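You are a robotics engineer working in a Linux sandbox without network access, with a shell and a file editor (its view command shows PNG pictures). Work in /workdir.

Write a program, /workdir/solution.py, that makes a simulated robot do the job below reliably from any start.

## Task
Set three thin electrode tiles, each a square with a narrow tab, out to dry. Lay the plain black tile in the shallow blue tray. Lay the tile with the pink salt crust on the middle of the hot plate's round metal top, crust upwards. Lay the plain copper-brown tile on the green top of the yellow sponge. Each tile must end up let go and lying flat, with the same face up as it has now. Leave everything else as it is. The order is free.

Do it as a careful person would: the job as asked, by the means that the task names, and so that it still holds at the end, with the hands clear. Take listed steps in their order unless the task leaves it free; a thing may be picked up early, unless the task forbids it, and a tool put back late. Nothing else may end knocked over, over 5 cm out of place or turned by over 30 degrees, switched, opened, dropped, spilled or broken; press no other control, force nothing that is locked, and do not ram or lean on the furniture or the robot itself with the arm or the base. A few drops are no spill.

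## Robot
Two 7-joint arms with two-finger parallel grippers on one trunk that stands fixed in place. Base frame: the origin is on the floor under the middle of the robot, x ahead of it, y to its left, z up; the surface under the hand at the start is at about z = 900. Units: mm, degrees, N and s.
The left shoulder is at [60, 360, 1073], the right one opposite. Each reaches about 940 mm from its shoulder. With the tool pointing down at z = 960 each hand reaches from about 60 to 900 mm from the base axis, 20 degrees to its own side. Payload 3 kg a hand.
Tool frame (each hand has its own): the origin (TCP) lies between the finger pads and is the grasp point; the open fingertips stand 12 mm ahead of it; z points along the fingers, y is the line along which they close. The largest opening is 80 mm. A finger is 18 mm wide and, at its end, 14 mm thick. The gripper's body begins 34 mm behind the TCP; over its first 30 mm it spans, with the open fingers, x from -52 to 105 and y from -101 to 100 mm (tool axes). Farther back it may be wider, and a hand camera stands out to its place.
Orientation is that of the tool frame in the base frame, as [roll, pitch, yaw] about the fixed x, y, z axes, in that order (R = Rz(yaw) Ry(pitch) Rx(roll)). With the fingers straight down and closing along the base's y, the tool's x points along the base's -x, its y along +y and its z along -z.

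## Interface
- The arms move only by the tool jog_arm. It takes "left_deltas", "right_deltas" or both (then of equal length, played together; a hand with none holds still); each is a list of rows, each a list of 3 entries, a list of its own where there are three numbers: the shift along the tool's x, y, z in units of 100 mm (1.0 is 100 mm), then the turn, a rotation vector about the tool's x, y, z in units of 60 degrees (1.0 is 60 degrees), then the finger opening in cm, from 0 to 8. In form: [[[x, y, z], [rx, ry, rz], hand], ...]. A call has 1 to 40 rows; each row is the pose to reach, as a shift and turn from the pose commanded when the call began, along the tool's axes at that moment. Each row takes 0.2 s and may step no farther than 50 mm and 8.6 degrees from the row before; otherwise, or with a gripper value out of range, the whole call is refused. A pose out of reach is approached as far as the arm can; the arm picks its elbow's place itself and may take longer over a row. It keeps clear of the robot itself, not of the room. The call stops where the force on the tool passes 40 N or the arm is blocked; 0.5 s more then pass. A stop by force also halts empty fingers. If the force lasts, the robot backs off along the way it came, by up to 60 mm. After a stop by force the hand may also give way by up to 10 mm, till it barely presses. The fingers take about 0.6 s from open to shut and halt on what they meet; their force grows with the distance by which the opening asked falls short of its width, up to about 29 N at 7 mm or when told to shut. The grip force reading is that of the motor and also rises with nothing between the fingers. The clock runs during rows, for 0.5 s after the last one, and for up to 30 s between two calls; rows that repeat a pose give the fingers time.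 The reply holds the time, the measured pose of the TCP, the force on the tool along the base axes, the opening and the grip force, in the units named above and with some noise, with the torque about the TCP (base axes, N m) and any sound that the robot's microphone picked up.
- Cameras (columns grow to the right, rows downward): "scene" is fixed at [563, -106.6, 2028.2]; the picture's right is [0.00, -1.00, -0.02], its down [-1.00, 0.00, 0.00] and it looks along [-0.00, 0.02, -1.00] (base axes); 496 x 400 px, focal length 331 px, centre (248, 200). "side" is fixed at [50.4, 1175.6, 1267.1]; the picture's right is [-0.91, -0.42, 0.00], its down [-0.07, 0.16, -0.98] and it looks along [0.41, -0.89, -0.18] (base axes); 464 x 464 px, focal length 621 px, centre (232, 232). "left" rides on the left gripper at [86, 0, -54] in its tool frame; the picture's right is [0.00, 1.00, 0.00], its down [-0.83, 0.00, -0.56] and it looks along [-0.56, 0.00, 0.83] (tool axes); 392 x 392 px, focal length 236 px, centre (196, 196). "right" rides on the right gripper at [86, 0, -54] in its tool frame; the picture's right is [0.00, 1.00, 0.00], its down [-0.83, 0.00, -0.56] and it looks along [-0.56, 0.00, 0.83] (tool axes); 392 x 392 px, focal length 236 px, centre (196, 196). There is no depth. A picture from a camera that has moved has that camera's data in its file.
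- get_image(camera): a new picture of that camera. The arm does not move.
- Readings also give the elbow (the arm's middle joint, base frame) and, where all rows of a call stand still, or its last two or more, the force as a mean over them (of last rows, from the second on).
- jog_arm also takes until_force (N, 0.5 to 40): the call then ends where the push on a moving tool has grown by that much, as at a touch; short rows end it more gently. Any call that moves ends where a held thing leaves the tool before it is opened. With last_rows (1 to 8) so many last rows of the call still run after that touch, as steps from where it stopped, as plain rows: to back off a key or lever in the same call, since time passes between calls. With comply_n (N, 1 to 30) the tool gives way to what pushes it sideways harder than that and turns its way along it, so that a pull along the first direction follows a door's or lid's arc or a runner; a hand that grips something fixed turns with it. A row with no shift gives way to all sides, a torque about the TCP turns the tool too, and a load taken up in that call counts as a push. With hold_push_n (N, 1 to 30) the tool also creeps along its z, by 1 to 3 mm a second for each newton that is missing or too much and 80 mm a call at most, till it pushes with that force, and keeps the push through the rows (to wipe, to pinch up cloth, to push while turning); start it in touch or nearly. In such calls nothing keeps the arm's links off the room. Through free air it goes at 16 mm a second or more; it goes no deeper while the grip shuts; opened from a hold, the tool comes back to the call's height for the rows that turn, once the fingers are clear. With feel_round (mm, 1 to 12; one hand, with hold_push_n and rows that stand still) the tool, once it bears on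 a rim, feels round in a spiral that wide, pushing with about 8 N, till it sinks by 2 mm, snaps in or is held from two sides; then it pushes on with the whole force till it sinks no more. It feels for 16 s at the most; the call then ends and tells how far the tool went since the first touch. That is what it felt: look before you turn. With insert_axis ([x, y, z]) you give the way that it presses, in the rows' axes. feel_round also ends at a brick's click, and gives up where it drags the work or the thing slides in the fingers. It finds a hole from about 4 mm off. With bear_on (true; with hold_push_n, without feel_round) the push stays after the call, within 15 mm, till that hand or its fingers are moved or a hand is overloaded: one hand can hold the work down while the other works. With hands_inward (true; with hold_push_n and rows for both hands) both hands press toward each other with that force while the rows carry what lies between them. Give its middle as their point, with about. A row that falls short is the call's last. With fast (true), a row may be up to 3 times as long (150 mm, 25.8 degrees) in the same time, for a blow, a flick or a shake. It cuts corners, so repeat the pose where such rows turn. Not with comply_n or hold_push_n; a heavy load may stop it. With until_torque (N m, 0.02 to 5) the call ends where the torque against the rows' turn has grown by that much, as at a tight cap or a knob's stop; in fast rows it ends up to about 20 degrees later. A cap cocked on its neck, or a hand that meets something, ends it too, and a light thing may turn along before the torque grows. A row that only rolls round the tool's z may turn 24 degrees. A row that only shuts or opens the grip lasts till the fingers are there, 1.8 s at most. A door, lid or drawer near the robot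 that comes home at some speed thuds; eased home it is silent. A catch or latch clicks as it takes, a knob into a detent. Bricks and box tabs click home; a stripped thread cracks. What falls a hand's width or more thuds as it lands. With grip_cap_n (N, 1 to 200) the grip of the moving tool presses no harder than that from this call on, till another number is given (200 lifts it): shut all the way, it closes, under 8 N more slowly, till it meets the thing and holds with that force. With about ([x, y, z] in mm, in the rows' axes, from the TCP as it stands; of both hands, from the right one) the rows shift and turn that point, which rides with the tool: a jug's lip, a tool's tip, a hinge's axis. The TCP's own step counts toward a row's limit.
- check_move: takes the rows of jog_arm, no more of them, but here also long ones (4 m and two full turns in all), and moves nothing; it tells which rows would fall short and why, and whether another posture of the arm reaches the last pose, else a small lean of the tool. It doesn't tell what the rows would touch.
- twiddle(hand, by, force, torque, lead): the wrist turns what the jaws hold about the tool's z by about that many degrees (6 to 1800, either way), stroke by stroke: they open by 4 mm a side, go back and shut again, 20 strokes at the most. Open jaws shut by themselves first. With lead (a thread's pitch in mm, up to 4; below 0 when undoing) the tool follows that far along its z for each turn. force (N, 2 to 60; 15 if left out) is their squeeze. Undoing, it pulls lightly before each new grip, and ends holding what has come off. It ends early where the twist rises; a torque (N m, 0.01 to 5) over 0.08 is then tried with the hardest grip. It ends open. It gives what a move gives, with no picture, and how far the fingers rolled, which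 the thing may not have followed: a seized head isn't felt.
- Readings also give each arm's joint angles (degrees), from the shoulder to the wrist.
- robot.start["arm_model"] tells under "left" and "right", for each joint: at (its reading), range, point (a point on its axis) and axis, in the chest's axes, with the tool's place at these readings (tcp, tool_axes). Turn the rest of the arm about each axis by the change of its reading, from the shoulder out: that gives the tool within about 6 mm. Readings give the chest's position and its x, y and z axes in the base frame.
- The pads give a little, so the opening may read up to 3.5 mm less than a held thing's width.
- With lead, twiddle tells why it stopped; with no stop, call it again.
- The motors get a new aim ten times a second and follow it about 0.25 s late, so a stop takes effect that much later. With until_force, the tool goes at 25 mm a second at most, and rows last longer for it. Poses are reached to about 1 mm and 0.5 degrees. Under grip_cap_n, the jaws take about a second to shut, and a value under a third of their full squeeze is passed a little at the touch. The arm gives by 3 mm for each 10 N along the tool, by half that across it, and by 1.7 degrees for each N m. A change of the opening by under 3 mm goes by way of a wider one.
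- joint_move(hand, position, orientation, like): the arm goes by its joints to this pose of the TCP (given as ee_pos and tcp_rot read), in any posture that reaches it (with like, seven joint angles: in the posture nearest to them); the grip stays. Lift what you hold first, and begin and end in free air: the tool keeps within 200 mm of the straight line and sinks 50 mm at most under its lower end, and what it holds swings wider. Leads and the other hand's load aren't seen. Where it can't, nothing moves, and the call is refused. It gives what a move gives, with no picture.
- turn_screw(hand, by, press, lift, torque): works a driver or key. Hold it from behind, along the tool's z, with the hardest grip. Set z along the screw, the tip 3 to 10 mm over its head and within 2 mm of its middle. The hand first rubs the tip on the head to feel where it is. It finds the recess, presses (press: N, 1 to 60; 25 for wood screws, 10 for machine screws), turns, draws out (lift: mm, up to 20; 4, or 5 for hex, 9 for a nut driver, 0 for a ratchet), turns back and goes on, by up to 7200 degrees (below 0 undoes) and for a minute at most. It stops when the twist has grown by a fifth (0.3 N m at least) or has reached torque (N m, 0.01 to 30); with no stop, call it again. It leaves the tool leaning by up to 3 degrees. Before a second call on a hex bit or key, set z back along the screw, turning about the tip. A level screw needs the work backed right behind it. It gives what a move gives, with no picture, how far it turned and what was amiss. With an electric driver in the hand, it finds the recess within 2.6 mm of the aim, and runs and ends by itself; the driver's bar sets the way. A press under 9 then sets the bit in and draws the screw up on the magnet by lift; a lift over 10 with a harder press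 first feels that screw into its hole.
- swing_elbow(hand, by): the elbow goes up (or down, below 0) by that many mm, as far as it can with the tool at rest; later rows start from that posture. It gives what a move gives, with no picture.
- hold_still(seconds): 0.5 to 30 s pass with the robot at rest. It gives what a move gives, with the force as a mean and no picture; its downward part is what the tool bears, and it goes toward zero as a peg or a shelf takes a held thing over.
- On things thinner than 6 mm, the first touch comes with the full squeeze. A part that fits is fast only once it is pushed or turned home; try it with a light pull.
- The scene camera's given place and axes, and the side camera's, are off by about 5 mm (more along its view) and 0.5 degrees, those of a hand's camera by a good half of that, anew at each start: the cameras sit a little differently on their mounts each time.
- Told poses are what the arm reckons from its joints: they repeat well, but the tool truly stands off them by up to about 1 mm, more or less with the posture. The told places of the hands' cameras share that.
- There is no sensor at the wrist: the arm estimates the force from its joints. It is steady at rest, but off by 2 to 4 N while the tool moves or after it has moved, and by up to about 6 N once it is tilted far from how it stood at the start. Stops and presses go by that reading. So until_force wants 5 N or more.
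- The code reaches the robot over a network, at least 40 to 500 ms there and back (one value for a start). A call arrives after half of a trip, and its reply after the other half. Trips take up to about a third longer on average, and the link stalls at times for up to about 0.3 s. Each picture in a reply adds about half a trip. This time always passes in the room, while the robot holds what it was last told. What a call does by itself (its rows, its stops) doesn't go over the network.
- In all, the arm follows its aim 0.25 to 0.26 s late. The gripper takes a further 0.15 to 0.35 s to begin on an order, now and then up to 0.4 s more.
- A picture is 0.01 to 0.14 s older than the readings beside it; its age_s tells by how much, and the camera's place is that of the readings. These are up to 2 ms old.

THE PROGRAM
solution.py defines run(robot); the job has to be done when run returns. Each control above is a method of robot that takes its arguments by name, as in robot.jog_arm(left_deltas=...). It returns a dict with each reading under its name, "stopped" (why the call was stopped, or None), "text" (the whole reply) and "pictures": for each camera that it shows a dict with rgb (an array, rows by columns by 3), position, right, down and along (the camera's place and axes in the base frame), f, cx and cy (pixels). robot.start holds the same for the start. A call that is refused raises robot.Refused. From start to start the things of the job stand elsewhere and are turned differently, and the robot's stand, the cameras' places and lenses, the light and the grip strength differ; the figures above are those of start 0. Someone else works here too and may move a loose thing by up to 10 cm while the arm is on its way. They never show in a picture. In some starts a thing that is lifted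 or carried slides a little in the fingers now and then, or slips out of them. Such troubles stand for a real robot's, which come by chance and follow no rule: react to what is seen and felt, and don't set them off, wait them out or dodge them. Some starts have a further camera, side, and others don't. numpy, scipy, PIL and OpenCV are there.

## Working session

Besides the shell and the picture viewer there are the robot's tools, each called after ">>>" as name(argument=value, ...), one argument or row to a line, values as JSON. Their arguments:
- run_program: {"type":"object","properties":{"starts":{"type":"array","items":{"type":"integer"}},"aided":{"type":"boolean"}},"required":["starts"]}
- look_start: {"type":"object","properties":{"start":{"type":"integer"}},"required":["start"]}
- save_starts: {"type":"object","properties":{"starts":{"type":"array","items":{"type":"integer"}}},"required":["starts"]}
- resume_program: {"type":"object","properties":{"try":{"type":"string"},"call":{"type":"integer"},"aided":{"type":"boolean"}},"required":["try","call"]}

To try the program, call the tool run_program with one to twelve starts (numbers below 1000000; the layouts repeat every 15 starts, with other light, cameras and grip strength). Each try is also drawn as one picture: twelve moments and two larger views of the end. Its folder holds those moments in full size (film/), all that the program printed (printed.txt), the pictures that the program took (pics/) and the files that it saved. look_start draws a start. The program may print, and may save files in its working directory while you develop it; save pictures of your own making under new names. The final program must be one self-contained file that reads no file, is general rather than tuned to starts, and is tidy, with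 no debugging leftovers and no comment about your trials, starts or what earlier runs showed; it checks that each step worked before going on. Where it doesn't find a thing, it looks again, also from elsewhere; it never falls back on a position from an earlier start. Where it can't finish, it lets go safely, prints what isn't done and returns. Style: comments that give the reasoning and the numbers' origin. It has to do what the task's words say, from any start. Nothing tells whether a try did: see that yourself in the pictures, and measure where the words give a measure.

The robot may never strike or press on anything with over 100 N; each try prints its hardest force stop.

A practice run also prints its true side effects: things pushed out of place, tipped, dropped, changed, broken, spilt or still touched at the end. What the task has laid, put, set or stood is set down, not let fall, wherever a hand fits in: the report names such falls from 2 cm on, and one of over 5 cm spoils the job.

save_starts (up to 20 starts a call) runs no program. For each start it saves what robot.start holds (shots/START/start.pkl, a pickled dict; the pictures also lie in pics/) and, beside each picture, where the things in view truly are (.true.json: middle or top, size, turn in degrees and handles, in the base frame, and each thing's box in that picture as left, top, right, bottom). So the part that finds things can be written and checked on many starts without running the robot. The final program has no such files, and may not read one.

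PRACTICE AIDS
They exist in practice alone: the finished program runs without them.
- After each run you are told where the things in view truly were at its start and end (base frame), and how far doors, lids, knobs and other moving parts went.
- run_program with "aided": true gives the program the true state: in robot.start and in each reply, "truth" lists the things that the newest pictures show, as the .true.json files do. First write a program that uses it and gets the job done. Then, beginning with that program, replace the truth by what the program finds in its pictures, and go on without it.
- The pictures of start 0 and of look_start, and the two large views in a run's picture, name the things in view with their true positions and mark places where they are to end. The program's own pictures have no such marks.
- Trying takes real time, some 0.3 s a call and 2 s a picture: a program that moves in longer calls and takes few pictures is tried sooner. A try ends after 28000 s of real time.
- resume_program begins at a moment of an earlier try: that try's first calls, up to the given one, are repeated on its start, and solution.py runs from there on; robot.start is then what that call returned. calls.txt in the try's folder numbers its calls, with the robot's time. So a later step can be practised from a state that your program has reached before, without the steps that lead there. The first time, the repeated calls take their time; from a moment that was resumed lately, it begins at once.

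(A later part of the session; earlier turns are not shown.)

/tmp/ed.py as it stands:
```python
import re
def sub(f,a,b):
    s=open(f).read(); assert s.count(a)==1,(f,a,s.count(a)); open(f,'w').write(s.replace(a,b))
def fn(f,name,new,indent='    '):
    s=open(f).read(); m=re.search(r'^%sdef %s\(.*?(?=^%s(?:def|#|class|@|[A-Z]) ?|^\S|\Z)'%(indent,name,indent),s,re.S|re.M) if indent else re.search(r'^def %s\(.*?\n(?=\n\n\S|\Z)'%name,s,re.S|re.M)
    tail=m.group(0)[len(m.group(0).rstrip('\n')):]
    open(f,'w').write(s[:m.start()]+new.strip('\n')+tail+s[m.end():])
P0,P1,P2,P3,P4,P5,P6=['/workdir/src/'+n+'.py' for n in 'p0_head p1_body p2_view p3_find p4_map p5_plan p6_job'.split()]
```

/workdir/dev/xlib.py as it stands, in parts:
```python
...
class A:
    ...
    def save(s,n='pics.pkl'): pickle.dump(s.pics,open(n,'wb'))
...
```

```bash
cd /workdir && cat src/p6_job.py
```

```text
class Stuck(Exception):
    """The step in hand cannot be finished."""


class Dropped(Exception):
    """The tile has left the fingers."""


@dataclass
class Load:
    arm: Arm
    tile: Thing
    grip: Grip
    hold: np.ndarray    # the hand's pose in the tile's frame
    rim: np.ndarray     # points round the tile in the tool's frame


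STATIONS = ([(300, y, -30, 0) for y in (450, 320, 190, 60)]
            + [(420, y, -25, turn) for y, turn in ((60, 70), (190, -70), (320, 70), (450, -70))]
            + [(540, y, -12, 0) for y in (450, 320, 190, 60)]
            + [(650, y, 0, -35) for y in (40, 170, 300, 430)]
            + [(650, y, -10, 35) for y in (370, 240, 110, -20)])
THINGS = (*TILES, *TARGETS.values())


def window(pose, half):
    return Grid(pose[0] - half, pose[1] - half, 2, (half, half))


def shift_between(a, b, period=360):
    return np.linalg.norm(a[:2] - b[:2]) + 0.7 * abs(wrap(a[5] - b[5], period))


def tilt_of(pose):
    return np.hypot(*pose[3:5])


class Job:
    def __init__(self, robot):
        self.robot = robot
        self.arms = [Arm(robot, hand) for hand in HANDS]
        self.poses = {}
        self.room = None
        self.load = None
        self.tray_home = None
        self.vessel_slide = None
        self.undone = {}

    # Seeing

    def picture(self, arm):
        hidden = finger_shapes(arm.pose, arm.gap)
        if self.load:
            square = np.pad(oblong(70, 70), ((0, 0), (0, 1)))
            hidden.append(placed(square, held_at(arm.pose, self.load.hold)))
        return View(self.robot.get_image(camera=arm.hand)["pictures"][arm.hand], hidden)

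    def view(self, arm):
        view = self.picture(arm)
        view.prepare(arm.mount, arm.grey)
        return view

    def sweep(self, offset=0):
        views = []
        for arm in self.arms:
            self.take_turn(arm)
            self.clear_off(arm)
            own = []
            for x, y, pitch, turn in STATIONS:
                arm.move(np.array([x - offset, (y + offset) * arm.side, BENCH + 250, 180, pitch, 180 + turn * arm.side]),
                         wait=1, opening=80)
                own.append(self.picture(arm))
            arm.mount = calibrate(own)
            arm.grey = np.median(np.concatenate([v.rgb[v.clear > 0][::50] for v in own]), 0)
            for view in own:
                view.prepare(arm.mount, arm.grey)
            views += own
        return views

    def views_round(self, place, count, distance):
        arm = self.arm_for(place)
        return [self.view(arm) for pose in viewpoints(arm, self.room, place, count, distance, hand_balls(80))
                if self.travel(arm, pose, 80)]

    def survey(self):
        views = []
        for offset in (0, 50):
            views += self.sweep(offset)
            for thing in THINGS:
                pose = None if thing in self.poses else find(thing, views, AREA, [BENCH + thing.height])
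                if pose is not None:
                    self.poses[thing] = pose
            if len(self.poses) == len(THINGS):
                break
        self.room = Room(views, self.poses)
        if BLACK in self.poses:
            self.room = Room(views + self.views_round(self.poses[BLACK] + [40, 0, 40, 0, 0, 0], 10, 200), self.poses)

    def look(self, arm, thing, within, least=0.25):
        """One picture from where the hand is; true if it shows the thing about where it should be."""
        expected = self.poses[thing]
        pose = find(thing, [self.view(arm)], window(expected, 100 + max(30, within)), [expected[2]], least, expected)
        if pose is None or shift_between(pose, expected, thing.period) > within:
            return False
        self.note(thing, pose)
        return True

    def locate(self, thing):
        """Look for the thing from a few sides, then from farther round, then all over the bench."""
        expected = self.poses.get(thing)
        likely, pose = {BENCH + thing.height}, None
        if expected is not None:
            likely.add(expected[2])
            anywhere = BENCH + thing.height + np.arange(0, 101, 4) if thing in TILES else likely
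            for count, distance, half, tops in ((3, 180, 150, likely), (6, 240, 220, anywhere)):
                if pose is None:
                    pose = find(thing, self.views_round(expected, count, distance), window(expected, half), tops)
        if pose is None:
            pose = find(thing, self.sweep(25), AREA, likely)
        if pose is None:
            raise Stuck(f"the {thing.name} is not to be seen")
        self.note(thing, pose)

    def note(self, thing, pose):
        """Keep a new pose; of the yaws that look alike, the one nearest to the old."""
        old = self.poses.get(thing, pose)[5]
        self.poses[thing] = np.r_[pose[:5], old + wrap(pose[5] - old, thing.period)]

    # Moving

    def arm_for(self, pose):
        return self.arms[int(pose[1] < -20)]

    def balls(self, opening):
        if not self.load:
            return hand_balls(opening)
        return np.r_[hand_balls(opening), np.pad(self.load.rim, ((0, 0), (0, 1)), constant_values=2)]

    def clear_off(self, arm):
        if arm.pose[2] < BENCH + 200 and self.room:
            self.park(arm)

    def park(self, arm):
        rest = np.array([260, 640 * arm.side, BENCH + 380, 180, 0, 180])
        for _ in range(3 if self.room else 0):
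            if np.abs(arm.pose - rest).max() > 10 and not self.go(arm, rest):
                arm.move(raised(arm.pose, np.clip(BENCH + 200 - arm.pose[2], -30, 60)), step=15)
        if np.abs(arm.pose - rest).max() > 10:
            arm.move(np.r_[330, arm.pose[1], BENCH + 250, arm.pose[3:]], rest)
        arm.straighten()

    def take_turn(self, arm):
        self.park(self.arms[1 - self.arms.index(arm)])

    def go(self, arm, goal):
        cargo = -self.load.hold[:3] @ axes_of(self.load.hold) if self.load else None
        for path in routes(arm, self.room, goal, self.balls(arm.gap), cargo)[:6]:
            if arm.reaches(path):
                arrived = arm.move(*path, step=25 if self.load else 45, wait=1)
                self.check_hold(arm)
                return arrived
        return False

    def travel(self, arm, goal, opening=None):
        self.take_turn(arm)
        if opening is not None and opening != arm.opening:
            arm.move(arm.pose, opening=opening, grip_cap_n=200)
        if self.go(arm, goal):
            return True
        if not self.load:
            self.park(arm)
        return self.go(arm, goal)

    def lower(self, arm, goal, beyond=0):
        """Straight down to the goal, ending at a touch; gives how far above it the hand stopped."""
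        goal = np.r_[goal[:5], arm.pose[5] + wrap(goal[5] - arm.pose[5])]
        for _ in range(2):
            if shift_between(arm.pose, goal) > 0.5:
                arm.move(raised(goal, arm.pose[2] - goal[2]), step=20, wait=1)
                self.check_hold(arm)
        for _ in range(2):
            last = [raised(goal, z) for z in np.arange(min(8, arm.pose[2] - goal[2] - 1), -beyond, -2)]
            arm.move(*last, raised(goal, -beyond), step=8, until_force=6)
            self.check_hold(arm)
            if not arm.stop or arm.pose[2] - goal[2] < 3:
                break
        if arm.pose[2] - goal[2] > 2.5:
            self.room.bumps = np.r_[self.room.bumps, [goal]]
        return arm.pose[2] - goal[2]

    def rise(self, arm, height=HOVER):
        arm.move(raised(arm.pose, height), step=12, wait=1)
        self.check_hold(arm)

    def hover(self, arm, thing, goal, opening):
        """Go over a thing and look; true if it still lies where the move was planned for."""
        planned, above = self.poses[thing], raised(goal, HOVER + thing.hollow)
        if not self.travel(arm, above, opening):
            self.room.bumps = np.r_[self.room.bumps, [goal]]
            return False
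        if tilt_of(planned) or self.look(arm, thing, 6):
            return True
        self.locate(thing)
        return shift_between(planned, self.poses[thing], thing.period) < 6 and self.travel(arm, above, opening)

    # Sliding

    def slide(self, thing, plan):
        arm = plan.arm
        if not self.hover(arm, thing, compose(plan.track[0], plan.hold), plan.opening):
            return
        start = self.poses[thing]
        if abs(self.lower(arm, compose(start, plan.hold), 5)) < 4:
            push = {"hold_push_n": 10}
            if plan.opening == 80:
                push = {}
                arm.move(raised(arm.pose, -2))
            track = in_steps(plan.track, 15, 5)
            for part in np.array_split(track, int(np.ceil(len(track) / 9))):
                hands = compose(part, plan.hold)
                hands[:, 2] = arm.pose[2]
                moved = arm.move(*hands, **push)
                self.poses[thing] = held_at(arm.pose, plan.hold) * [1, 1, 0, 1, 1, 1] + [0, 0, start[2], 0, 0, 0]
                if not moved or push and not self.look(arm, thing, 15, 0.1):
                    break
        self.rise(arm, HOVER + thing.hollow)
        if not self.look(arm, thing, 30):
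            self.locate(thing)

    def at_edge(self, tile):
        x, yaw = self.poses[tile][[0, 5]]
        return 15 < x - self.room.edge < 31 and abs(wrap(yaw - 180)) < 14

    def bring_to_edge(self, tile, carrier):
        room = self.room
        for _ in range(12):
            if self.at_edge(tile) and OVER_EDGE.best(carrier, room, tile)[0] > 5:
                return
            x, yaw = room.edge + 24 - self.poses[tile][0], wrap(180 - self.poses[tile][5])

            def plan(*ignore):
                return max((plan_slide(arm, room, tile, [x, -250, yaw - 4], [x, 250, yaw + 4],
                                       lambda goals: OVER_EDGE.worth(carrier, room, tile, goals, 0 * goals[:, 0], 0), ignore)
                            for arm in self.arms), key=lambda p: p.worth + 6 * (p.arm is carrier))

            best = plan()
            if best.worth < 8 and TRAY in self.poses:
                way = plan(TRAY)
                if way.worth > best.worth + 4:
                    self.move_tray_off(tile, way.track)
                    continue
            if best.worth < 2:
                break
            self.slide(tile, best)
        raise Stuck("it could not be slid to the bench's edge")

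    def move_tray(self, reach, turn, worth):
        limits = np.array([reach, reach, turn])
        plan = max((plan_slide(arm, self.room, TRAY, -limits, limits, worth) for arm in self.arms), key=lambda p: p.worth)
        if plan.worth > 0 and self.hover(plan.arm, TRAY, compose(plan.track[0], plan.hold), plan.opening):
            self.tray_home = self.poses[TRAY] if self.tray_home is None else self.tray_home
            self.slide(TRAY, plan)

    def move_tray_off(self, tile, track):
        way = cKDTree(placed(tile.outline * [1, 1, 0, 0], track)[..., :2].reshape(-1, 2))
        self.move_tray(160, 20, lambda goals: way.query(placed(TRAY.outline[::3] * [1, 1, 0, 0], goals)[..., :2])[0].min(1) - 5)

    def make_room_at_tray(self):
        """Where the hand would not fit over the tray, nudge the tray by so little that it may stay there."""
        def free(poses):
            return np.max([room_to_lay(arm, self.room, BLACK, poses).max(0) for arm in self.arms], 0)

        if self.tray_home is None and free(self.poses[TRAY]) < 4:
            self.move_tray(20, 12, lambda goals: 10 + free(goals))

    def put_tray_back(self):
        for _ in range(5):
            if self.tray_home is None or shift_between(self.tray_home, self.poses[TRAY]) < 8:
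                self.tray_home = None
                return
            way = (self.tray_home - self.poses[TRAY])[[0, 1, 5]]
            plan = max((plan_slide(arm, self.room, TRAY, way, way, lambda goals: np.full(len(goals), 25))
                        for arm in self.arms), key=lambda p: p.worth)
            if plan.worth > 0:
                self.slide(TRAY, plan)
        raise Stuck("it could not be slid there")

    def shift_vessel(self, vessel, plan):
        """Take a vessel by its sides and move it along the track, all but touching the bench."""
        arm, goal = plan.arm, compose(plan.track[0], plan.hold)
        if not self.travel(arm, raised(goal, HOVER + vessel.hollow), 80):
            return False
        moved = False
        if self.lower(arm, goal) < 3:
            arm.move(arm.pose, opening=0, grip_cap_n=5, wait=8)
            if abs(arm.gap - 2 * np.max(vessel.corners)) < 14:
                arm.move(arm.pose, grip_cap_n=15, wait=2)
                moved = arm.move(*raised(compose(plan.track, plan.hold), 1), step=10, wait=1)
                arm.move(raised(arm.pose, -1))
                self.poses[vessel] = held_at(arm.pose, plan.hold)
            arm.move(arm.pose, opening=80, wait=3)
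        self.rise(arm, HOVER + vessel.hollow)
        return moved

    def move_vessel_off(self, tile, way):
        """Move a small vessel aside if that opens a much roomier way for the tile."""
        near = [v for v, pose in self.room.vessels.items() if np.linalg.norm((pose - way.track[0])[:2]) < 190]
        for vessel in near:
            room = self.room.without(vessel)
            better = way_out(self.arms, room, tile)
            if better.cost > way.cost / 2:
                continue
            self.room, self.poses[vessel] = room, room.vessels[vessel]
            track = cKDTree(better.track[:, :2])
            plan = max((plan_slide(arm, room, vessel, [-250, -250, 0], [250, 250, 0],
                                   lambda goals: (track.query(goals[:, :2])[0] - 70) / 5, opening=80, pitch=25)
                        for arm in self.arms), key=lambda p: p.worth)
            self.vessel_slide = vessel, plan
            return plan.worth > 3 and self.shift_vessel(vessel, plan)
        return False

    def put_vessel_back(self):
        vessel, plan = self.vessel_slide
        for _ in range(4):
            stands = np.linalg.norm((plan.track - self.poses[vessel])[:, :2], axis=1)
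            if stands[0] < 10:
                return
            track = np.r_[[self.poses[vessel]], plan.track[:max(1, stands.argmin())][::-1]]
            self.shift_vessel(vessel, Slide(0, plan.arm, track, plan.hold, 80))
        raise Stuck("it could not be gripped")

    # Carrying

    def at_rest(self, tile, pose):
        """Where a tile that is let go at this pose comes to lie: on the bench or on one of the targets."""
        cell, level = tuple(AREA.index(pose).astype(int).clip(0, np.array(AREA.shape) - 1)), BENCH
        for target in self.poses.keys() & TARGETS.values():
            if footprint(target.corners, self.poses[target])[cell]:
                level = self.poses[target][2] - target.hollow
        return flat(*pose[:2], level + tile.height, pose[5])

    def check_hold(self, arm):
        """Raises Dropped where the hand should hold a tile and its opening shows that it doesn't."""
        if self.load and not (self.load.grip.fits(arm.gap) and "left the tool" not in (arm.stop or "")):
            self.release(arm)
            raise Dropped

    def pick(self, arm, tile, grip, hold):
        goal = arm.unwound(compose(self.poses[tile], hold))
        wide = self.room.clearance(raised(goal, HOVER), hand_balls(80)) > 10
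        if not self.hover(arm, tile, goal, 80 if wide else grip.opening):
            return False
        arm.move(arm.pose, opening=grip.opening)
        pose = self.poses[tile]
        allowance = 2.5 + grip.depth * (grip is TAB_IN_AIR)
        if self.lower(arm, compose(pose, hold), 0 if grip.depth else 4) < allowance:
            arm.move(arm.pose, opening=0, grip_cap_n=5, wait=6)
            arm.move(arm.pose, grip_cap_n=200, wait=2)
            if grip.fits(arm.gap):
                rim = placed(tile.outline[::4] * [1, 1, 0, 0], pose)
                self.load = Load(arm, tile, grip, hold_of(pose, arm.pose), (rim - arm.pose[:3]) @ axes_of(arm.pose))
                self.rise(arm, 16 + grip.depth)
                return True
            arm.move(arm.pose, opening=grip.opening)
        self.rise(arm)
        self.locate(tile)
        return False

    def release(self, arm):
        load, self.load = self.load, None
        self.poses[load.tile] = self.at_rest(load.tile, held_at(arm.pose, load.hold))
        arm.move(arm.pose, opening=load.grip.opening, wait=2)
        self.rise(arm, 40)
        self.locate(load.tile)

    def set_aside(self, arm):
        """Put the tile in the hand down on a free patch, where its tab can be taken."""
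        tile, hold, room = self.load.tile, self.load.hold, self.room
        floor, target, carrier = room.floor(tile), self.poses[TARGETS[tile]], self.carrier(tile)

        def score(trials):
            spots = np.insert(trials, [2, 2, 2], [BENCH + tile.height, 0, 0], 1)
            hands = laying(arm, tile, hold, spots)
            free = np.min([sample(floor, AREA.index(spots)[:, ::-1]).clip(max=100) - 75,
                           room_over(arm, room, hands, hand_balls(self.load.grip.opening)),
                           BY_TAB.worth(carrier, room, tile, spots, 0 * trials[:, 0], 0)], 0)
            return (free - np.linalg.norm((hands - arm.pose) * [1, 1, 0, 0, 0, 1], axis=1) / 60
                    - np.linalg.norm((spots - target)[:, :2], axis=1) / 60)

        for _ in range(4):
            (x, y, yaw), _ = evolve(score, [room.edge + 75, -400, 0], [room.edge + 230, 400, 360])
            spot = flat(x, y, BENCH + tile.height, yaw)
            goal = laying(arm, tile, hold, spot)
            droop = max(0, BENCH - placed(self.load.rim, goal)[:, 2].min())
            if self.travel(arm, raised(goal, 15 + droop)):
                break
            self.rise(arm, 25)
        else:
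            goal = raised(arm.pose, goal[2] - arm.pose[2])
        self.lower(arm, goal)
        self.release(arm)

    def carrier(self, tile):
        """The arm on the target's side, unless the target is too near its shoulder or hemmed in."""
        pose = self.poses[TARGETS[tile]]
        return max(self.arms, key=lambda arm: min(12, room_to_lay(arm, self.room, tile, pose).max())
                   + 3 * (arm is self.arm_for(pose)))

    def lay(self, arm):
        tile, hold = self.load.tile, self.load.hold
        target = TARGETS[tile]
        turns = TURNS[target]
        for shift, height, within in 2 * ((50, 13, 30), (10, 90, 30), (30, 200, 160)):
            free = room_to_lay(arm, self.room, tile, self.poses[target], hold)
            effort = np.abs(arm.unwound(np.array([compose(bed(tile, self.poses[target], t), hold) for t in turns])) - arm.pose)[:, 5]
            best = np.argmax(np.where(turns % target.period, free / 2, free) - effort / 40)
            pose = bed(tile, self.poses[target], turns[best])
            lookout = laying(arm, tile, hold, compose(pose, flat(-shift, 0, height + target.hollow, 0)))
            if free[best] < -2 or room_for(arm, self.room, lookout, self.balls(10)) < 8:
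                continue
            if self.travel(arm, lookout) and self.look(arm, target, within) and within == 30:
                if self.lower(arm, laying(arm, tile, hold, bed(tile, self.poses[target], turns[best]))) < 3:
                    return self.release(arm)
                self.rise(arm, 13 + target.hollow)
                break
        self.set_aside(arm)
        self.locate(target)

    # The job

    def best_grip(self, tile, *grips):
        return max(((*grip.best(arm, self.room, tile), arm, grip) for arm in self.arms for grip in grips),
                   key=lambda option: option[0])

    def free_up(self, tile):
        """One step towards getting a hemmed-in tile out; false where it had best be gripped as it lies."""
        way = way_out(self.arms, self.room, tile)
        if way.cost > 5000 and not self.vessel_slide and self.move_vessel_off(tile, way):
            return True
        if len(way.track) > 1:
            plan = plan_drag(self.arms, self.room, way)
            if plan.worth > -2:
                self.slide(tile, plan)
                return True
        return False

    def fetch(self, tile):
        """One step towards having the tile on its target."""
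        if tile is BLACK:
            self.make_room_at_tray()
        carrier, pose = self.carrier(tile), self.poses[tile]
        perched = tilt_of(pose) or pose[2] > BENCH + tile.height + 3
        if not perched:
            grip = BY_TAB if tile is BLACK else OVER_EDGE
            if grip is OVER_EDGE:
                self.bring_to_edge(tile, carrier)
            worth, hold = grip.best(carrier, self.room, tile)
            if worth > 15 or grip is OVER_EDGE:
                if self.pick(carrier, tile, grip, hold):
                    self.lay(carrier)
                return
        worth, hold, arm, grip = self.best_grip(tile, *([TAB_IN_AIR] if perched else [BY_SIDES, TAB_ASLANT]))
        if worth < 10 and not perched and self.free_up(tile):
            return
        if worth < -2:
            raise Stuck("there is no room for the hand round it")
        if self.pick(arm, tile, grip, hold):
            self.set_aside(arm)

    def laid(self, tile):
        pose, target = self.poses[tile], TARGETS[tile]
        misses = np.array([pose - bed(tile, self.poses[target], turn) for turn in TURNS[target]])
        miss = misses[np.abs(wrap(misses[:, 5])).argmin()]
        return not tilt_of(pose) and abs(miss[2]) < 3 and np.linalg.norm(miss[:2]) < 12

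    def look_again(self, tile):
        """A tile that still lies level at its target's height has gone along with the target, if at all."""
        before, target = self.poses[tile], TARGETS[tile]
        self.locate(tile)
        after = self.poses[tile]
        if target is not PLATE and abs(after[2] - before[2]) < 2 and not tilt_of(after):
            self.poses[target] = compose(after, hold_of(before, self.poses[target]))

    def settle(self, tile):
        for thing in {tile, TARGETS[tile]} - self.poses.keys():
            self.locate(thing)
        if self.laid(tile):
            self.look_again(tile)
        for _ in range(20):
            if self.laid(tile):
                return
            with suppress(Dropped):
                self.fetch(tile)
        raise Stuck("it took too many attempts")

    def let_go(self):
        """After a step has broken off: lower whatever is held till it rests, open the hands and lift them."""
        load, self.load = self.load, None
        if load:
            load.arm.move(raised(load.arm.pose, BENCH + 12 - load.arm.pose[2]), step=5, until_force=6)
            self.poses[load.tile] = self.at_rest(load.tile, held_at(load.arm.pose, load.hold))
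        for arm in self.arms:
            arm.move(arm.pose, opening=arm.opening or min(arm.gap + 16, 80), wait=3)
            arm.move(raised(arm.pose, np.clip(BENCH + 120 - arm.pose[2], 0, 50)), step=12)

    def attempt(self, what, step, *things):
        self.undone.pop(what, None)
        try:
            step(*things)
        except (Stuck, self.robot.Refused) as trouble:
            self.undone[what] = trouble
            self.let_go()

    def work(self):
        self.survey()
        for _ in range(2):
            for tile, target in TARGETS.items():
                self.attempt(f"laying the {tile.name} on the {target.name}", self.settle, tile)
                if self.tray_home is not None and not (BLACK in self.poses and self.laid(BLACK)):
                    self.attempt("putting the tray back", self.put_tray_back)
        if self.vessel_slide:
            self.attempt("putting the beaker back", self.put_vessel_back)
        for arm in self.arms:
            self.attempt(f"parking the {arm.hand} arm", self.park, arm)
        for what, why in self.undone.items():
            print(f"Not done: {what}; {why}.")


def run(robot):
    Job(robot).work()
```

```bash
cd /workdir && cat src/t_debug.py; cat dev/plib.py dev/maps.py dev/odd.sh dev/lg.sh; ls /tmp/ed.py; ls runs | tail -30
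```

```text
import time as _t, pickle as _pk, traceback as _tb
_L = open('log.txt', 'w'); _D = [0]; _S = {'truth': {}, 'n': 0, 't': 0}; _P = []
np.set_printoptions(suppress=True, linewidth=200, precision=1)
_N = {'black tile': 'graphite electrode', 'salt tile': 'salt-crusted titanium electrode', 'copper tile': 'copper electrode', 'blue tray': 'parts tray', 'sponge': 'sponge', 'beaker': 'small beaker'}
def _f(a):
    if isinstance(a, Thing): return a.name.split()[0]
    if isinstance(a, Arm): return a.hand[0]
    if isinstance(a, Grip): return 'grip%d/%d' % (a.width, a.depth)
    if isinstance(a, Way): return 'way(%.0f to %s %s)' % (a.cost, _f(a.track[-1]), _f(a.clearance))
    if isinstance(a, Slide): return 'slide(%s %.0f to %s hold %s)' % (a.arm.hand[0], a.worth, _f(a.track[-1]), _f(a.hold))
    if isinstance(a, np.ndarray): return '[' + ' '.join('%.0f' % v for v in a) + ']' if a.ndim == 1 else 'arr'
    if isinstance(a, float): return '%.2f' % a
    if isinstance(a, tuple): return '(' + ','.join(map(_f, a)) + ')'
    if isinstance(a, (list, Job, Room, Grid)) or callable(a): return ''
    return str(a)
def _log(*a): print('%4.0f' % _S['t'], ' ' * _D[0], *a, file=_L, flush=True)
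def _err(thing, pose):
    t = _S['truth'].get(_N.get(thing.name))
    if not t: return ''
    c = np.array(t['centre'], float); y = t.get('yaw', 0)
    if thing.height < 5: y -= 90; c[:2] -= 18.5 * np.array([np.cos(np.radians(y)), np.sin(np.radians(y))])
    return 'err %.1f %.1f %.1f z%.1f' % (pose[0] - c[0], pose[1] - c[1], wrap(pose[5] - y, 90 if thing is SPONGE else thing.period), c[2])
def _wrap(owner, name, head=True, extra=None):
    f = owner[name] if isinstance(owner, dict) else getattr(owner, name)
    def g(*a, **k):
        text = name + ' ' + ' '.join(filter(None, map(_f, a)))
        if head: _log(text)
        _D[0] += 1
        try: r = f(*a, **k)
        finally: _D[0] -= 1
        if not head or r is not None: _log(*(['='] if head else [text, '=']), _f(r), extra(a, r) if extra else '')
        return r
    if isinstance(owner, dict): owner[name] = g
    else: setattr(owner, name, g)
for _n in 'survey locate slide pick set_aside lay bring_to_edge move_tray look_again let_go put_tray_back fetch release free_up shift_vessel move_vessel_off'.split():
    if hasattr(Job, _n): _wrap(Job, _n)
_wrap(Job, 'go', False, lambda a, r: 'q4 %.0f' % a[1].joints[3])
_wrap(Job, 'lower', False, lambda a, r: a[1].stop and 'touch')
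_wrap(globals(), 'way_out', False); _wrap(globals(), 'plan_drag', False)
_wrap(Grip, 'best', False); _wrap(globals(), 'plan_slide', False)
_search = search
def search(*a):
    r = _search(*a); _S['score'] = max(_S['score'], r[0]); return r
_refine = refine
def refine(*a):
    r = _refine(*a); _S['share'].append('%.2f' % r[1]); return r
_find = find
def find(thing, views, grid, tops, *a):
    _S['score'] = 0; _S['share'] = []; r = _find(thing, views, grid, tops, *a)
    _log('find', _f(thing), len(views), '#%d' % _S['n'], '%.2f' % _S['score'], '/'.join(_S['share']), *(['NONE'] if r is None else [_f(r), _err(thing, r)]))
    if len(views) < 9: _P.append((_S['n'], thing.name, [(v.rgb, v.matrix, v.clear, v.position, v.lens, v.grey) for v in views], (grid.x, grid.y, grid.cell, grid.shape, list(tops), a), r, _S['truth'].get(_N.get(thing.name))))
    return r
class _Robot:
    def __init__(s, r): s.r = r; s.start = r.start; s.Refused = r.Refused
    def __getattr__(s, n):
        def g(**k):
            r = getattr(s.r, n)(**k); _S['t'] = r.get('time_s', _S['t']); _S['n'] += n == 'get_image'
            tr = r.get('truth')
            if tr: _S['truth'].update({t['name']: t for t in (tr['things'] if isinstance(tr, dict) else tr)})
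            if n == 'check_move' and 'fall short' in r['text']: _log('CHECK', r['text'][:160])
            if n == 'joint_move': _log('JOINT', k['hand'], np.round(k['like']), r[k['hand'] + '_joint angles'])
            if r.get('stopped') and 'as much as' not in r['stopped']: _log('STOP', r['stopped'][:90])
            return r
        return g
_Room = Room.__init__
def _room(self, views, poses):
    _Room(self, views, poses); _log('room', self.edge, self.wall, [_f(p) + '%.0f' % v.corners[0, 0] for v, p in self.vessels.items() if p[0] > self.edge + 400]); _pk.dump((self.edge, self.wall, self.heights.astype('f2'), {t.name: p for t, p in poses.items()}), open('room.pkl', 'wb'))
    _pk.dump([(v.rgb, v.lens, v.told, v.position, v.axes, v.matrix, np.packbits(v.clear), v.grey) for v in views], open('views.pkl', 'wb'))
Room.__init__ = _room
_pic = Job.picture
def _picture(self, arm):
    v = _pic(self, arm)
    if self.load: _log('inhand', _err(self.load.tile, held_at(arm.pose, self.load.hold)), 'exp z%.1f' % (held_at(arm.pose, self.load.hold)[2] - self.load.tile.height / 2), 'tilt', _S['truth'].get(_N[self.load.tile.name], {}).get('tilt'), 'gap', arm.gap)
    return v
Job.picture = _picture
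_run = run
def run(robot):
    try: _run(_Robot(robot))
    except Exception: _log(_tb.format_exc()); print(_tb.format_exc()[-300:])
    _pk.dump(_P, open('looks.pkl', 'wb')); _log('END')
from load import *
import world
from common import start
class Rob:
    def __init__(s,st): s.start=st
def setup(s,like=None):
    T=things(s); poses={th:true_pose(T,th,s) for th in (S.BLACK,S.SALT,S.COPPER,S.TRAY,S.SPONGE,S.PLATE)}
    R=S.Room.__new__(S.Room); R.poses=poses; R.bumps=np.full((1,6),9999.); R.edge,R.wall,R.heights,R.field,v=pickle.load(open(f'/tmp/room{s}.pkl','rb')); R.vessels={S.round_thing('beaker',r,h,hollow=22):p for r,h,p in v}
    return R,{h:S.Arm(Rob(start(s)),h) for h in S.HANDS}
def true_clear(arm,s,poses,opening):
    poses=np.atleast_2d(poses); B=S.hand_balls(opening); D,N=world.sdf(S.placed(B,poses),s,('table',),True); D=(D-B[:,3:4]).min((0,1))
    q,m=arm.chain.reach(poses); c,r=arm.chain.link_balls(q); D=np.minimum(D,(world.sdf(c,s,('table',),True)[0]-r[:,None]).min((0,1)))
    return '%.0f %s'%(D.min(),N[D.argmin()])
def true_room(s):
    T=things(s); poses={th:true_pose(T,th,s) for th in (S.BLACK,S.SALT,S.COPPER,S.TRAY,S.SPONGE,S.PLATE)}
    R=S.Room.__new__(S.Room); R.poses=poses; R.bumps=np.full((1,6),9999.); o=off(s); R.edge,R.wall=354+o[0],1110+o[0]
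    P=S.AREA.places()-o[:2]; H=np.zeros(S.AREA.shape)
    for x,y,r,h in world.CYL.values(): m=np.hypot(P[...,0]-x,P[...,1]-y)<r; H[m]=np.maximum(H[m],h)
    for n,(x0,x1,y0,y1,h) in world.BOX.items():
        m=(P[...,0]>=x0)&(P[...,0]<=x1)&(P[...,1]>=y0)&(P[...,1]<=y1); H[m]=np.maximum(H[m],h)
    R.heights=H; return fieldify(R),{h:S.Arm(Rob(start(s)),h) for h in S.HANDS}
def fieldify(R):
    free=S.ndimage.maximum_filter(R.heights,2)[::2,::2,None]<np.maximum(np.arange(0,420,4)-1,7); R.field=4*S.signed_distance(free); return R
def run_room(run):
    s=int(run.split('start')[1]); e,w,H,P=pickle.load(open(f'/workdir/runs/{run}/room.pkl','rb'))
    R=S.Room.__new__(S.Room); R.edge,R.wall=e,w; R.poses={t:P[t.name] for t in S.THINGS if t.name in P}; R.bumps=np.full((1,6),9999.); R.set_heights(np.float64(H))
    return R,{h:S.Arm(Rob(start(s%15)),h) for h in S.HANDS}
np.set_printoptions(suppress=True,linewidth=220,precision=0)
def run_views(run):
    V=[]
    for rgb,lens,told,pos,axes,m,c,grey in pickle.load(open(f'/workdir/runs/{run}/views.pkl','rb')):
        v=S.View.__new__(S.View); v.rgb,v.lens,v.told,v.position,v.axes,v.matrix,v.grey=rgb,lens,told,pos,axes,m,grey
        v.clear=np.unpackbits(c)[:rgb.shape[0]*rgb.shape[1]].reshape(rgb.shape[:2]); v.edges=S.edges(v); V.append(v)
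    return V
from plib import *
def picture(H,s,k=2.2):
    o=off(s); i0,j0=np.round(S.AREA.index(o+[600,-400,0])).astype(int); H=np.float32(H[i0:i0+270,j0:j0+340])
    im=cv2.applyColorMap(np.uint8(np.clip((H+15)*1.3,0,255)),cv2.COLORMAP_TURBO)[...,::-1].copy(); im[H==0]=255
    im=cv2.resize(im,None,fx=k,fy=k,interpolation=cv2.INTER_NEAREST)
    q=lambda x,y:(int((y+400)/2*k),int((x-600)/2*k))
    for x,y,r,h in world.CYL.values(): cv2.circle(im,q(x,y),int(r/2*k),(0,0,0),1)
    for x0,x1,y0,y1,h in world.BOX.values(): cv2.rectangle(im,q(x0,y0),q(x1,y1),(0,0,0),1)
    im=im[::-1,::-1].copy()
    for n,(x,y,r,h) in world.CYL.items():
        m=np.hypot(*(np.indices(H.shape)*2-np.array([x-600,y+400])[:,None,None]))<r
        if m.any() and n[-1] not in 'pe' : u,v=q(x,y); cv2.putText(im,'%d/%d'%(H[m].max(),h),(im.shape[1]-u-25,im.shape[0]-v),0,.45,(0,0,0),1)
    return im
if __name__=='__main__':
    ims=[]
    for a in sys.argv[1:]:
        if '_' in a: s=int(a.split('start')[1]); H=pickle.load(open(f'/workdir/runs/{a}/room.pkl','rb'))[2]
        else: s=int(a); H=pickle.load(open(f'/tmp/room{s}.pkl','rb'))[2]
        ims.append(picture(H,s))
    if len(ims)%2: ims.append(ims[0]*0)
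    save(np.vstack([np.hstack(ims[i:i+2]) for i in range(0,len(ims),2)]))
#!/bin/bash
# anomalies of runs
for r in "$@"; do echo "== $r"; python - $r <<'P'
import sys,re
last=''
for l in open('/workdir/runs/%s/log.txt'%sys.argv[1]):
    t=re.sub(' +',' ',l.rstrip()).replace(' 0 0 ',' ').replace(' 180 0 ',' ').replace(' 180 -0 ',' ')
    m=re.search(r'err (\S+) (\S+) (\S+)',t); bad=False
    if m:
        x,y,a=map(float,m.groups()); bad=max(abs(x),abs(y))>(3.5 if 'inhand' in t else 5) or (abs(a)>5 and 'sponge' not in t)
    m=re.search(r'tilt (\S+)',t)
    if m and m.group(1)!='None' and float(m.group(1))>4: bad=True
    m=re.search(r'lower .* = (\S+)',t)
    if m and abs(float(m.group(1)))>2.4: bad=True
    if 'CHECK' in t:
        t=re.sub(r'left hand would fall short: row [0-9, ]*|right hand would fall short: row [0-9, ]*|row \d+: ','',t)
        if 'CHECK' in last: continue
    if bad or re.search(r'STOP|NONE|go .*False|CHECK|Trace|Error|let_go|move_vessel|shift_v|move_tray|set_aside|pick |room ',t): print(t[:125])
    last=t
P
done
#!/bin/bash
# lg.sh run from to
awk -v a=${2:-0} -v b=${3:-99999} '$1>=a && $1<=b' /workdir/runs/$1/log.txt | grep -v "go .* = True\|best grip\|JOINT\|plan_slide\|  = True\|inhand" | sed 's/  */ /g; s/ 0 0 / /; s/ 180 -\?0 / /' | cut -c1-${W:-140}
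/tmp/ed.py
018_start18
018_start6
019_start6
020_start31
020_start34
020_start36
020_start40
020_start42
020_start44
021_start32
021_start33
021_start35
021_start37
021_start38
021_start39
021_start41
021_start43
021_start45
021_start51
022_start32
022_start35
022_start37
022_start38
022_start45
023_start33
023_start39
023_start41
023_start43
023_start46
023_start59
```

```bash
cd /workdir && cat /tmp/ed.py; cat dev/world.py; grep -n -B3 -A4 STOP runs/023_start46/log.txt | cut -c1-170; cat runs/023_start46/calls.txt | grep -i -n "force\b" | head; ls runs/023_start46 runs/023_start46/pics | head -30
```

```text
import re
def sub(f,a,b):
    s=open(f).read(); assert s.count(a)==1,(f,a,s.count(a)); open(f,'w').write(s.replace(a,b))
def fn(f,name,new,indent='    '):
    s=open(f).read(); m=re.search(r'^%sdef %s\(.*?(?=^%s(?:def|#|class|@|[A-Z]) ?|^\S|\Z)'%(indent,name,indent),s,re.S|re.M) if indent else re.search(r'^def %s\(.*?\n(?=\n\n\S|\Z)'%name,s,re.S|re.M)
    tail=m.group(0)[len(m.group(0).rstrip('\n')):]
    open(f,'w').write(s[:m.start()]+new.strip('\n')+tail+s[m.end():])
P0,P1,P2,P3,P4,P5,P6=['/workdir/src/'+n+'.py' for n in 'p0_head p1_body p2_view p3_find p4_map p5_plan p6_job'.split()]
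import numpy as np
from common import off
CYL={'lbeaker':(920,-140,37,95),'sbeaker':(960,-30,29,76),'bottle':(910,100,35,115),'bottlecap':(910,100,27,153),'cyl':(950,210,17,250),'cylbase':(950,210,33,10),'flask':(980,320,42,60),'flaskn':(980,320,22,145),
 'timer':(850,-245,31,62),'j1':(655,-175,26,78),'j2':(650,-250,26,78),'j3':(640,-308,26,78),'probe':(735,-324,10,165),'plate':(730,400,60,80)}
BOX={'cell':(635,735,-90,10,40),'scale':(640,830,150,300,20),'hot':(635,810,325,475,66),'meter':(665,805,-455,-335,81),'supply':(640,850,-720,-520,105),'bath':(625,780,532,728,130),
 'wall':(1110,1300,-900,900,800),'pillar':(1075,1110,-235,-135,800),'sockR':(950,1050,-510,-420,130),'sockL':(950,1050,420,520,130),'table':(350,1100,-1500,1500,-3)}
def sdf(X,s,skip=(),names=False):
    X=X-off(s)-[0,0,900]; D=[];N=[]
    for n,(x,y,r,h) in CYL.items():
        if any(n.startswith(k) for k in skip): continue
        a=np.hypot(X[...,0]-x,X[...,1]-y)-r; b=X[...,2]-h
        D.append(np.hypot(np.maximum(a,0),np.maximum(b,0))+np.minimum(np.maximum(a,b),0)); N.append(n)
    for n,(x0,x1,y0,y1,h) in BOX.items():
        if n in skip: continue
        a=np.maximum(x0-X[...,0],X[...,0]-x1); b=np.maximum(y0-X[...,1],X[...,1]-y1); c=X[...,2]-h
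        D.append(np.sqrt(np.maximum(a,0)**2+np.maximum(b,0)**2+np.maximum(c,0)**2)+np.minimum(np.maximum(np.maximum(a,b),c),0)); N.append(n)
    D=np.stack(D,-1)
    return (D,N) if names else D.min(-1)
204- 830     find black 1 #102 0.34 0.68 [825 -381 903 0 0 184] err 15.8 -72.0 114.2 z901.0
205- 830     locate black
206- 834      go r [790 -290 1010 173 -11 345] = True q4 81
207: 838       STOP stopped in row 16 (right hand): the force on the tool passed its limit at 50 N (the readin
208- 838      go r [791 -377 1047 194 14 289] = False q4 82
209- 846      go r [260 -640 1280 180 0 180] = True q4 122
210- 850      JOINT right [ -9. -43. -29. 121. -18.  99. -33.] [-9.8, -42.8, -28.1, 121.1, -17.8, 98.8, -33.3]
211- 857      go r [791 -377 1047 194 14 289] = True q4 81
212: 861       STOP stopped in row 11 (right hand): the force on the tool passed its limit at 40 N (the readin
213- 861      go r [697 -440 1086 160 24 201] = False q4 89
214- 868      go r [260 -640 1280 180 0 180] = True q4 120
215- 874      go r [697 -440 1086 160 24 201] = True q4 103
216- 874      find black 3 #105 0.49 0.65/0.79 [808 -310 903 0 0 70] err -0.2 -1.0 0.3 z901.0
--
295-1110    find black 1 #125 0.86 0.79 [763 -351 903 0 0 73] err -0.2 0.9 -1.0 z901.0
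296-1110    locate black
297-1114     go r [765 -361 1010 182 2 103] = True q4 82
298:1117      STOP stopped in row 9 (right hand): the force on the tool passed its limit at 40 N (the reading
299-1117     go r [744 -458 1062 161 -37 118] = False q4 83
300-1124     go r [260 -640 1280 180 0 180] = True q4 120
301-1126     JOINT right [ -9. -43. -28. 120. -19. 100. -32.] [-9.5, -42.3, -27.3, 119.8, -18.2, 99.7, -32.8]
302:1133      STOP stopped in row 27 (right hand): the force on the tool passed its limit at 40 N (the readin
303-1133     go r [744 -458 1062 161 -37 118] = False q4 78
304-1139     go r [708 -529 1104 162 22 225] = True q4 77
305-1139     find black 2 #127 0.70 0.85/0.95 [762 -352 903 0 0 74] err -0.5 -0.3 -0.3 z901.0
306-1139   = False 
runs/023_start46:
calls.txt
film
film.png
log.txt
looks.pkl
pics
printed.txt
room.pkl
solution.py
views.pkl

runs/023_start46/pics:
000_left.json
000_left.png
000_right.json
000_right.png
000_scene.json
000_scene.png
000_side.json
000_side.png
004_left.json
004_left.png
006_left.json
006_left.png
008_left.json
008_left.png
011_left.json
011_left.png
013_left.json
```

```bash
cd /workdir/dev && python maps.py 023_start46 023_start59 && echo ok
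```

```text
ok
```

```bash
cd /workdir && grep -n "^ *[0-9]*.*\(83[4-9]\|86[01]\|111[5-8]\|113[2-4]\)\." runs/023_start46/calls.txt | cut -c1-400 | head -20; head -3 runs/023_start46/calls.txt | cut -c1-300; cat runs/023_start46/printed.txt
```

```text
338:338 834.0 s get_image
339:339 834.6 s check_move
340:340 838.5 s jog_arm
341:341 839.1 s check_move
348:348 861.0 s jog_arm
349:349 861.5 s check_move
438:438 1117.2 s jog_arm
439:439 1117.7 s check_move
443:443 1132.6 s jog_arm
444:444 1133.0 s check_move
1 3.8 s jog_arm
2 6.7 s jog_arm
3 7.1 s get_image
```

View /tmp/a.png

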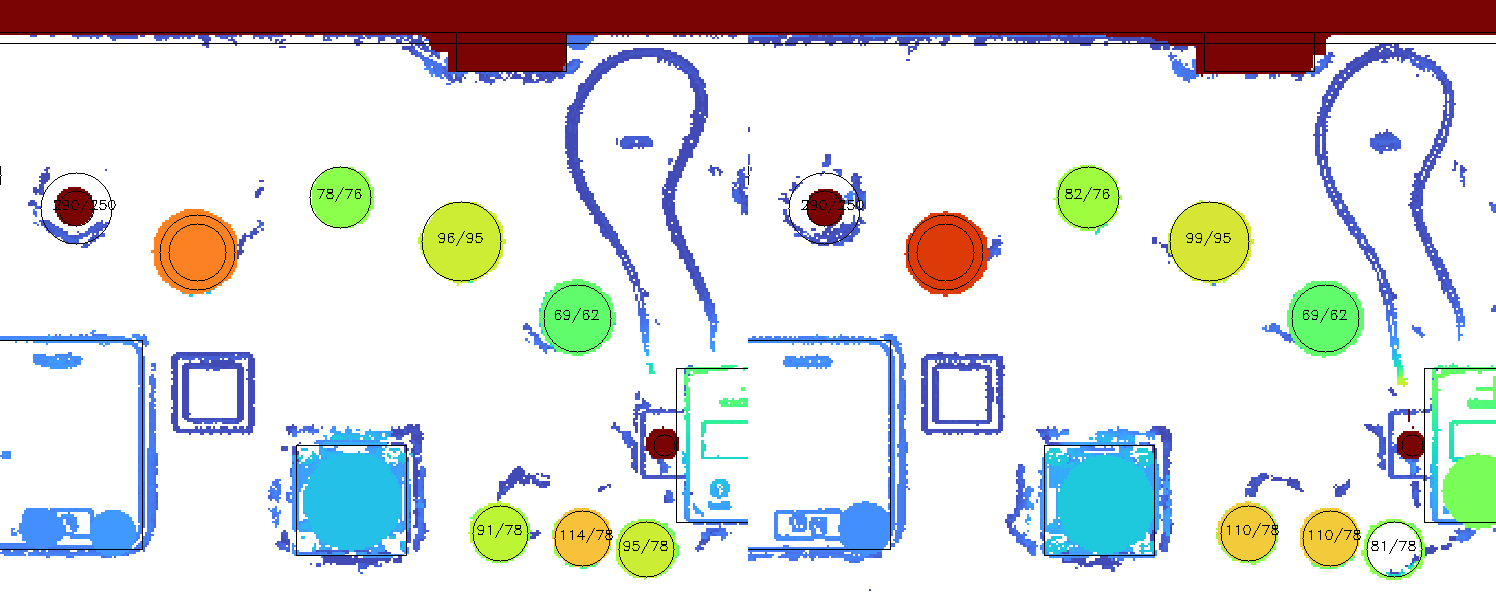

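```bash
cd /workdir/dev && cat > /tmp/m1.py <<'E'
import sys; sys.path.insert(0,'/workdir/dev')
from plib import *
ims=[]
for a in ['023_start46','023_start59']:
    e,w,H,P=pickle.load(open(f'/workdir/runs/{a}/room.pkl','rb')); H=np.float32(H)
    im=cv2.applyColorMap(np.uint8(np.clip((H+15)*1.1,0,255)),cv2.COLORMAP_TURBO)[...,::-1].copy(); im[H==0]=255
    ims.append(im[::-1,::-1][:400]); print(e,w)
top=np.hstack(ims)
P=[np.array(Image.open(f'/workdir/runs/023_start46/pics/000_{c}.png').convert('RGB')) for c in ('scene','side')]
P=[cv2.resize(p,(700,round(700*p.shape[0]/p.shape[1])))[:560] for p in P]
save(np.vstack([top,np.hstack(P)]))
E
python /tmp/m1.py; ls ../runs/023_start46/pics | tail -90 | head -70 | grep png | tr '\n' ' '
```

```text
206 960
204 960
376_right.png 381_right.png 384_right.png 392_right.png 400_right.png 409_right.png 412_right.png 415_right.png 418_right.png 422_right.png 429_right.png 432_right.png 435_right.png 438_right.png 442_right.png 448_right.png 451_right.png 454_right.png 457_right.png 461_right.png 464_right.png 467_right.png 470_right.png 479_right.png 483_right.png 487_right.png 497_right.png 501_right.png 521_left.png 524_left.png 527_left.png 533_right.png 544_right.png 555_left.png 558_left.png Traceback (most recent call last):
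  File "/tmp/m1.py", line 9, in <module>
    P=[np.array(Image.open(f'/workdir/runs/023_start46/pics/000_{c}.png').convert('RGB')) for c in ('scene','side')]
                ^^^^^
NameError: name 'Image' is not defined
```

View /tmp/a.png

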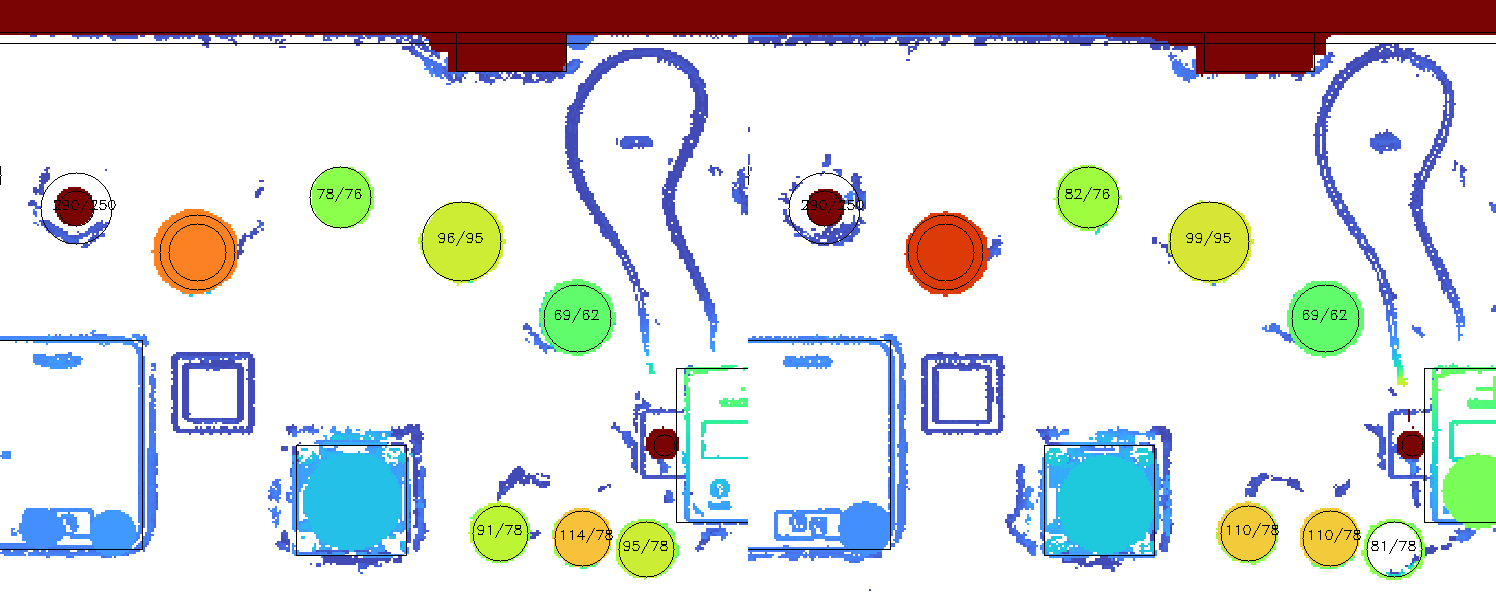

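```bash
cd /workdir/dev && sed -i '1a from PIL import Image' /tmp/m1.py && python /tmp/m1.py
```

```text
206 960
204 960
```

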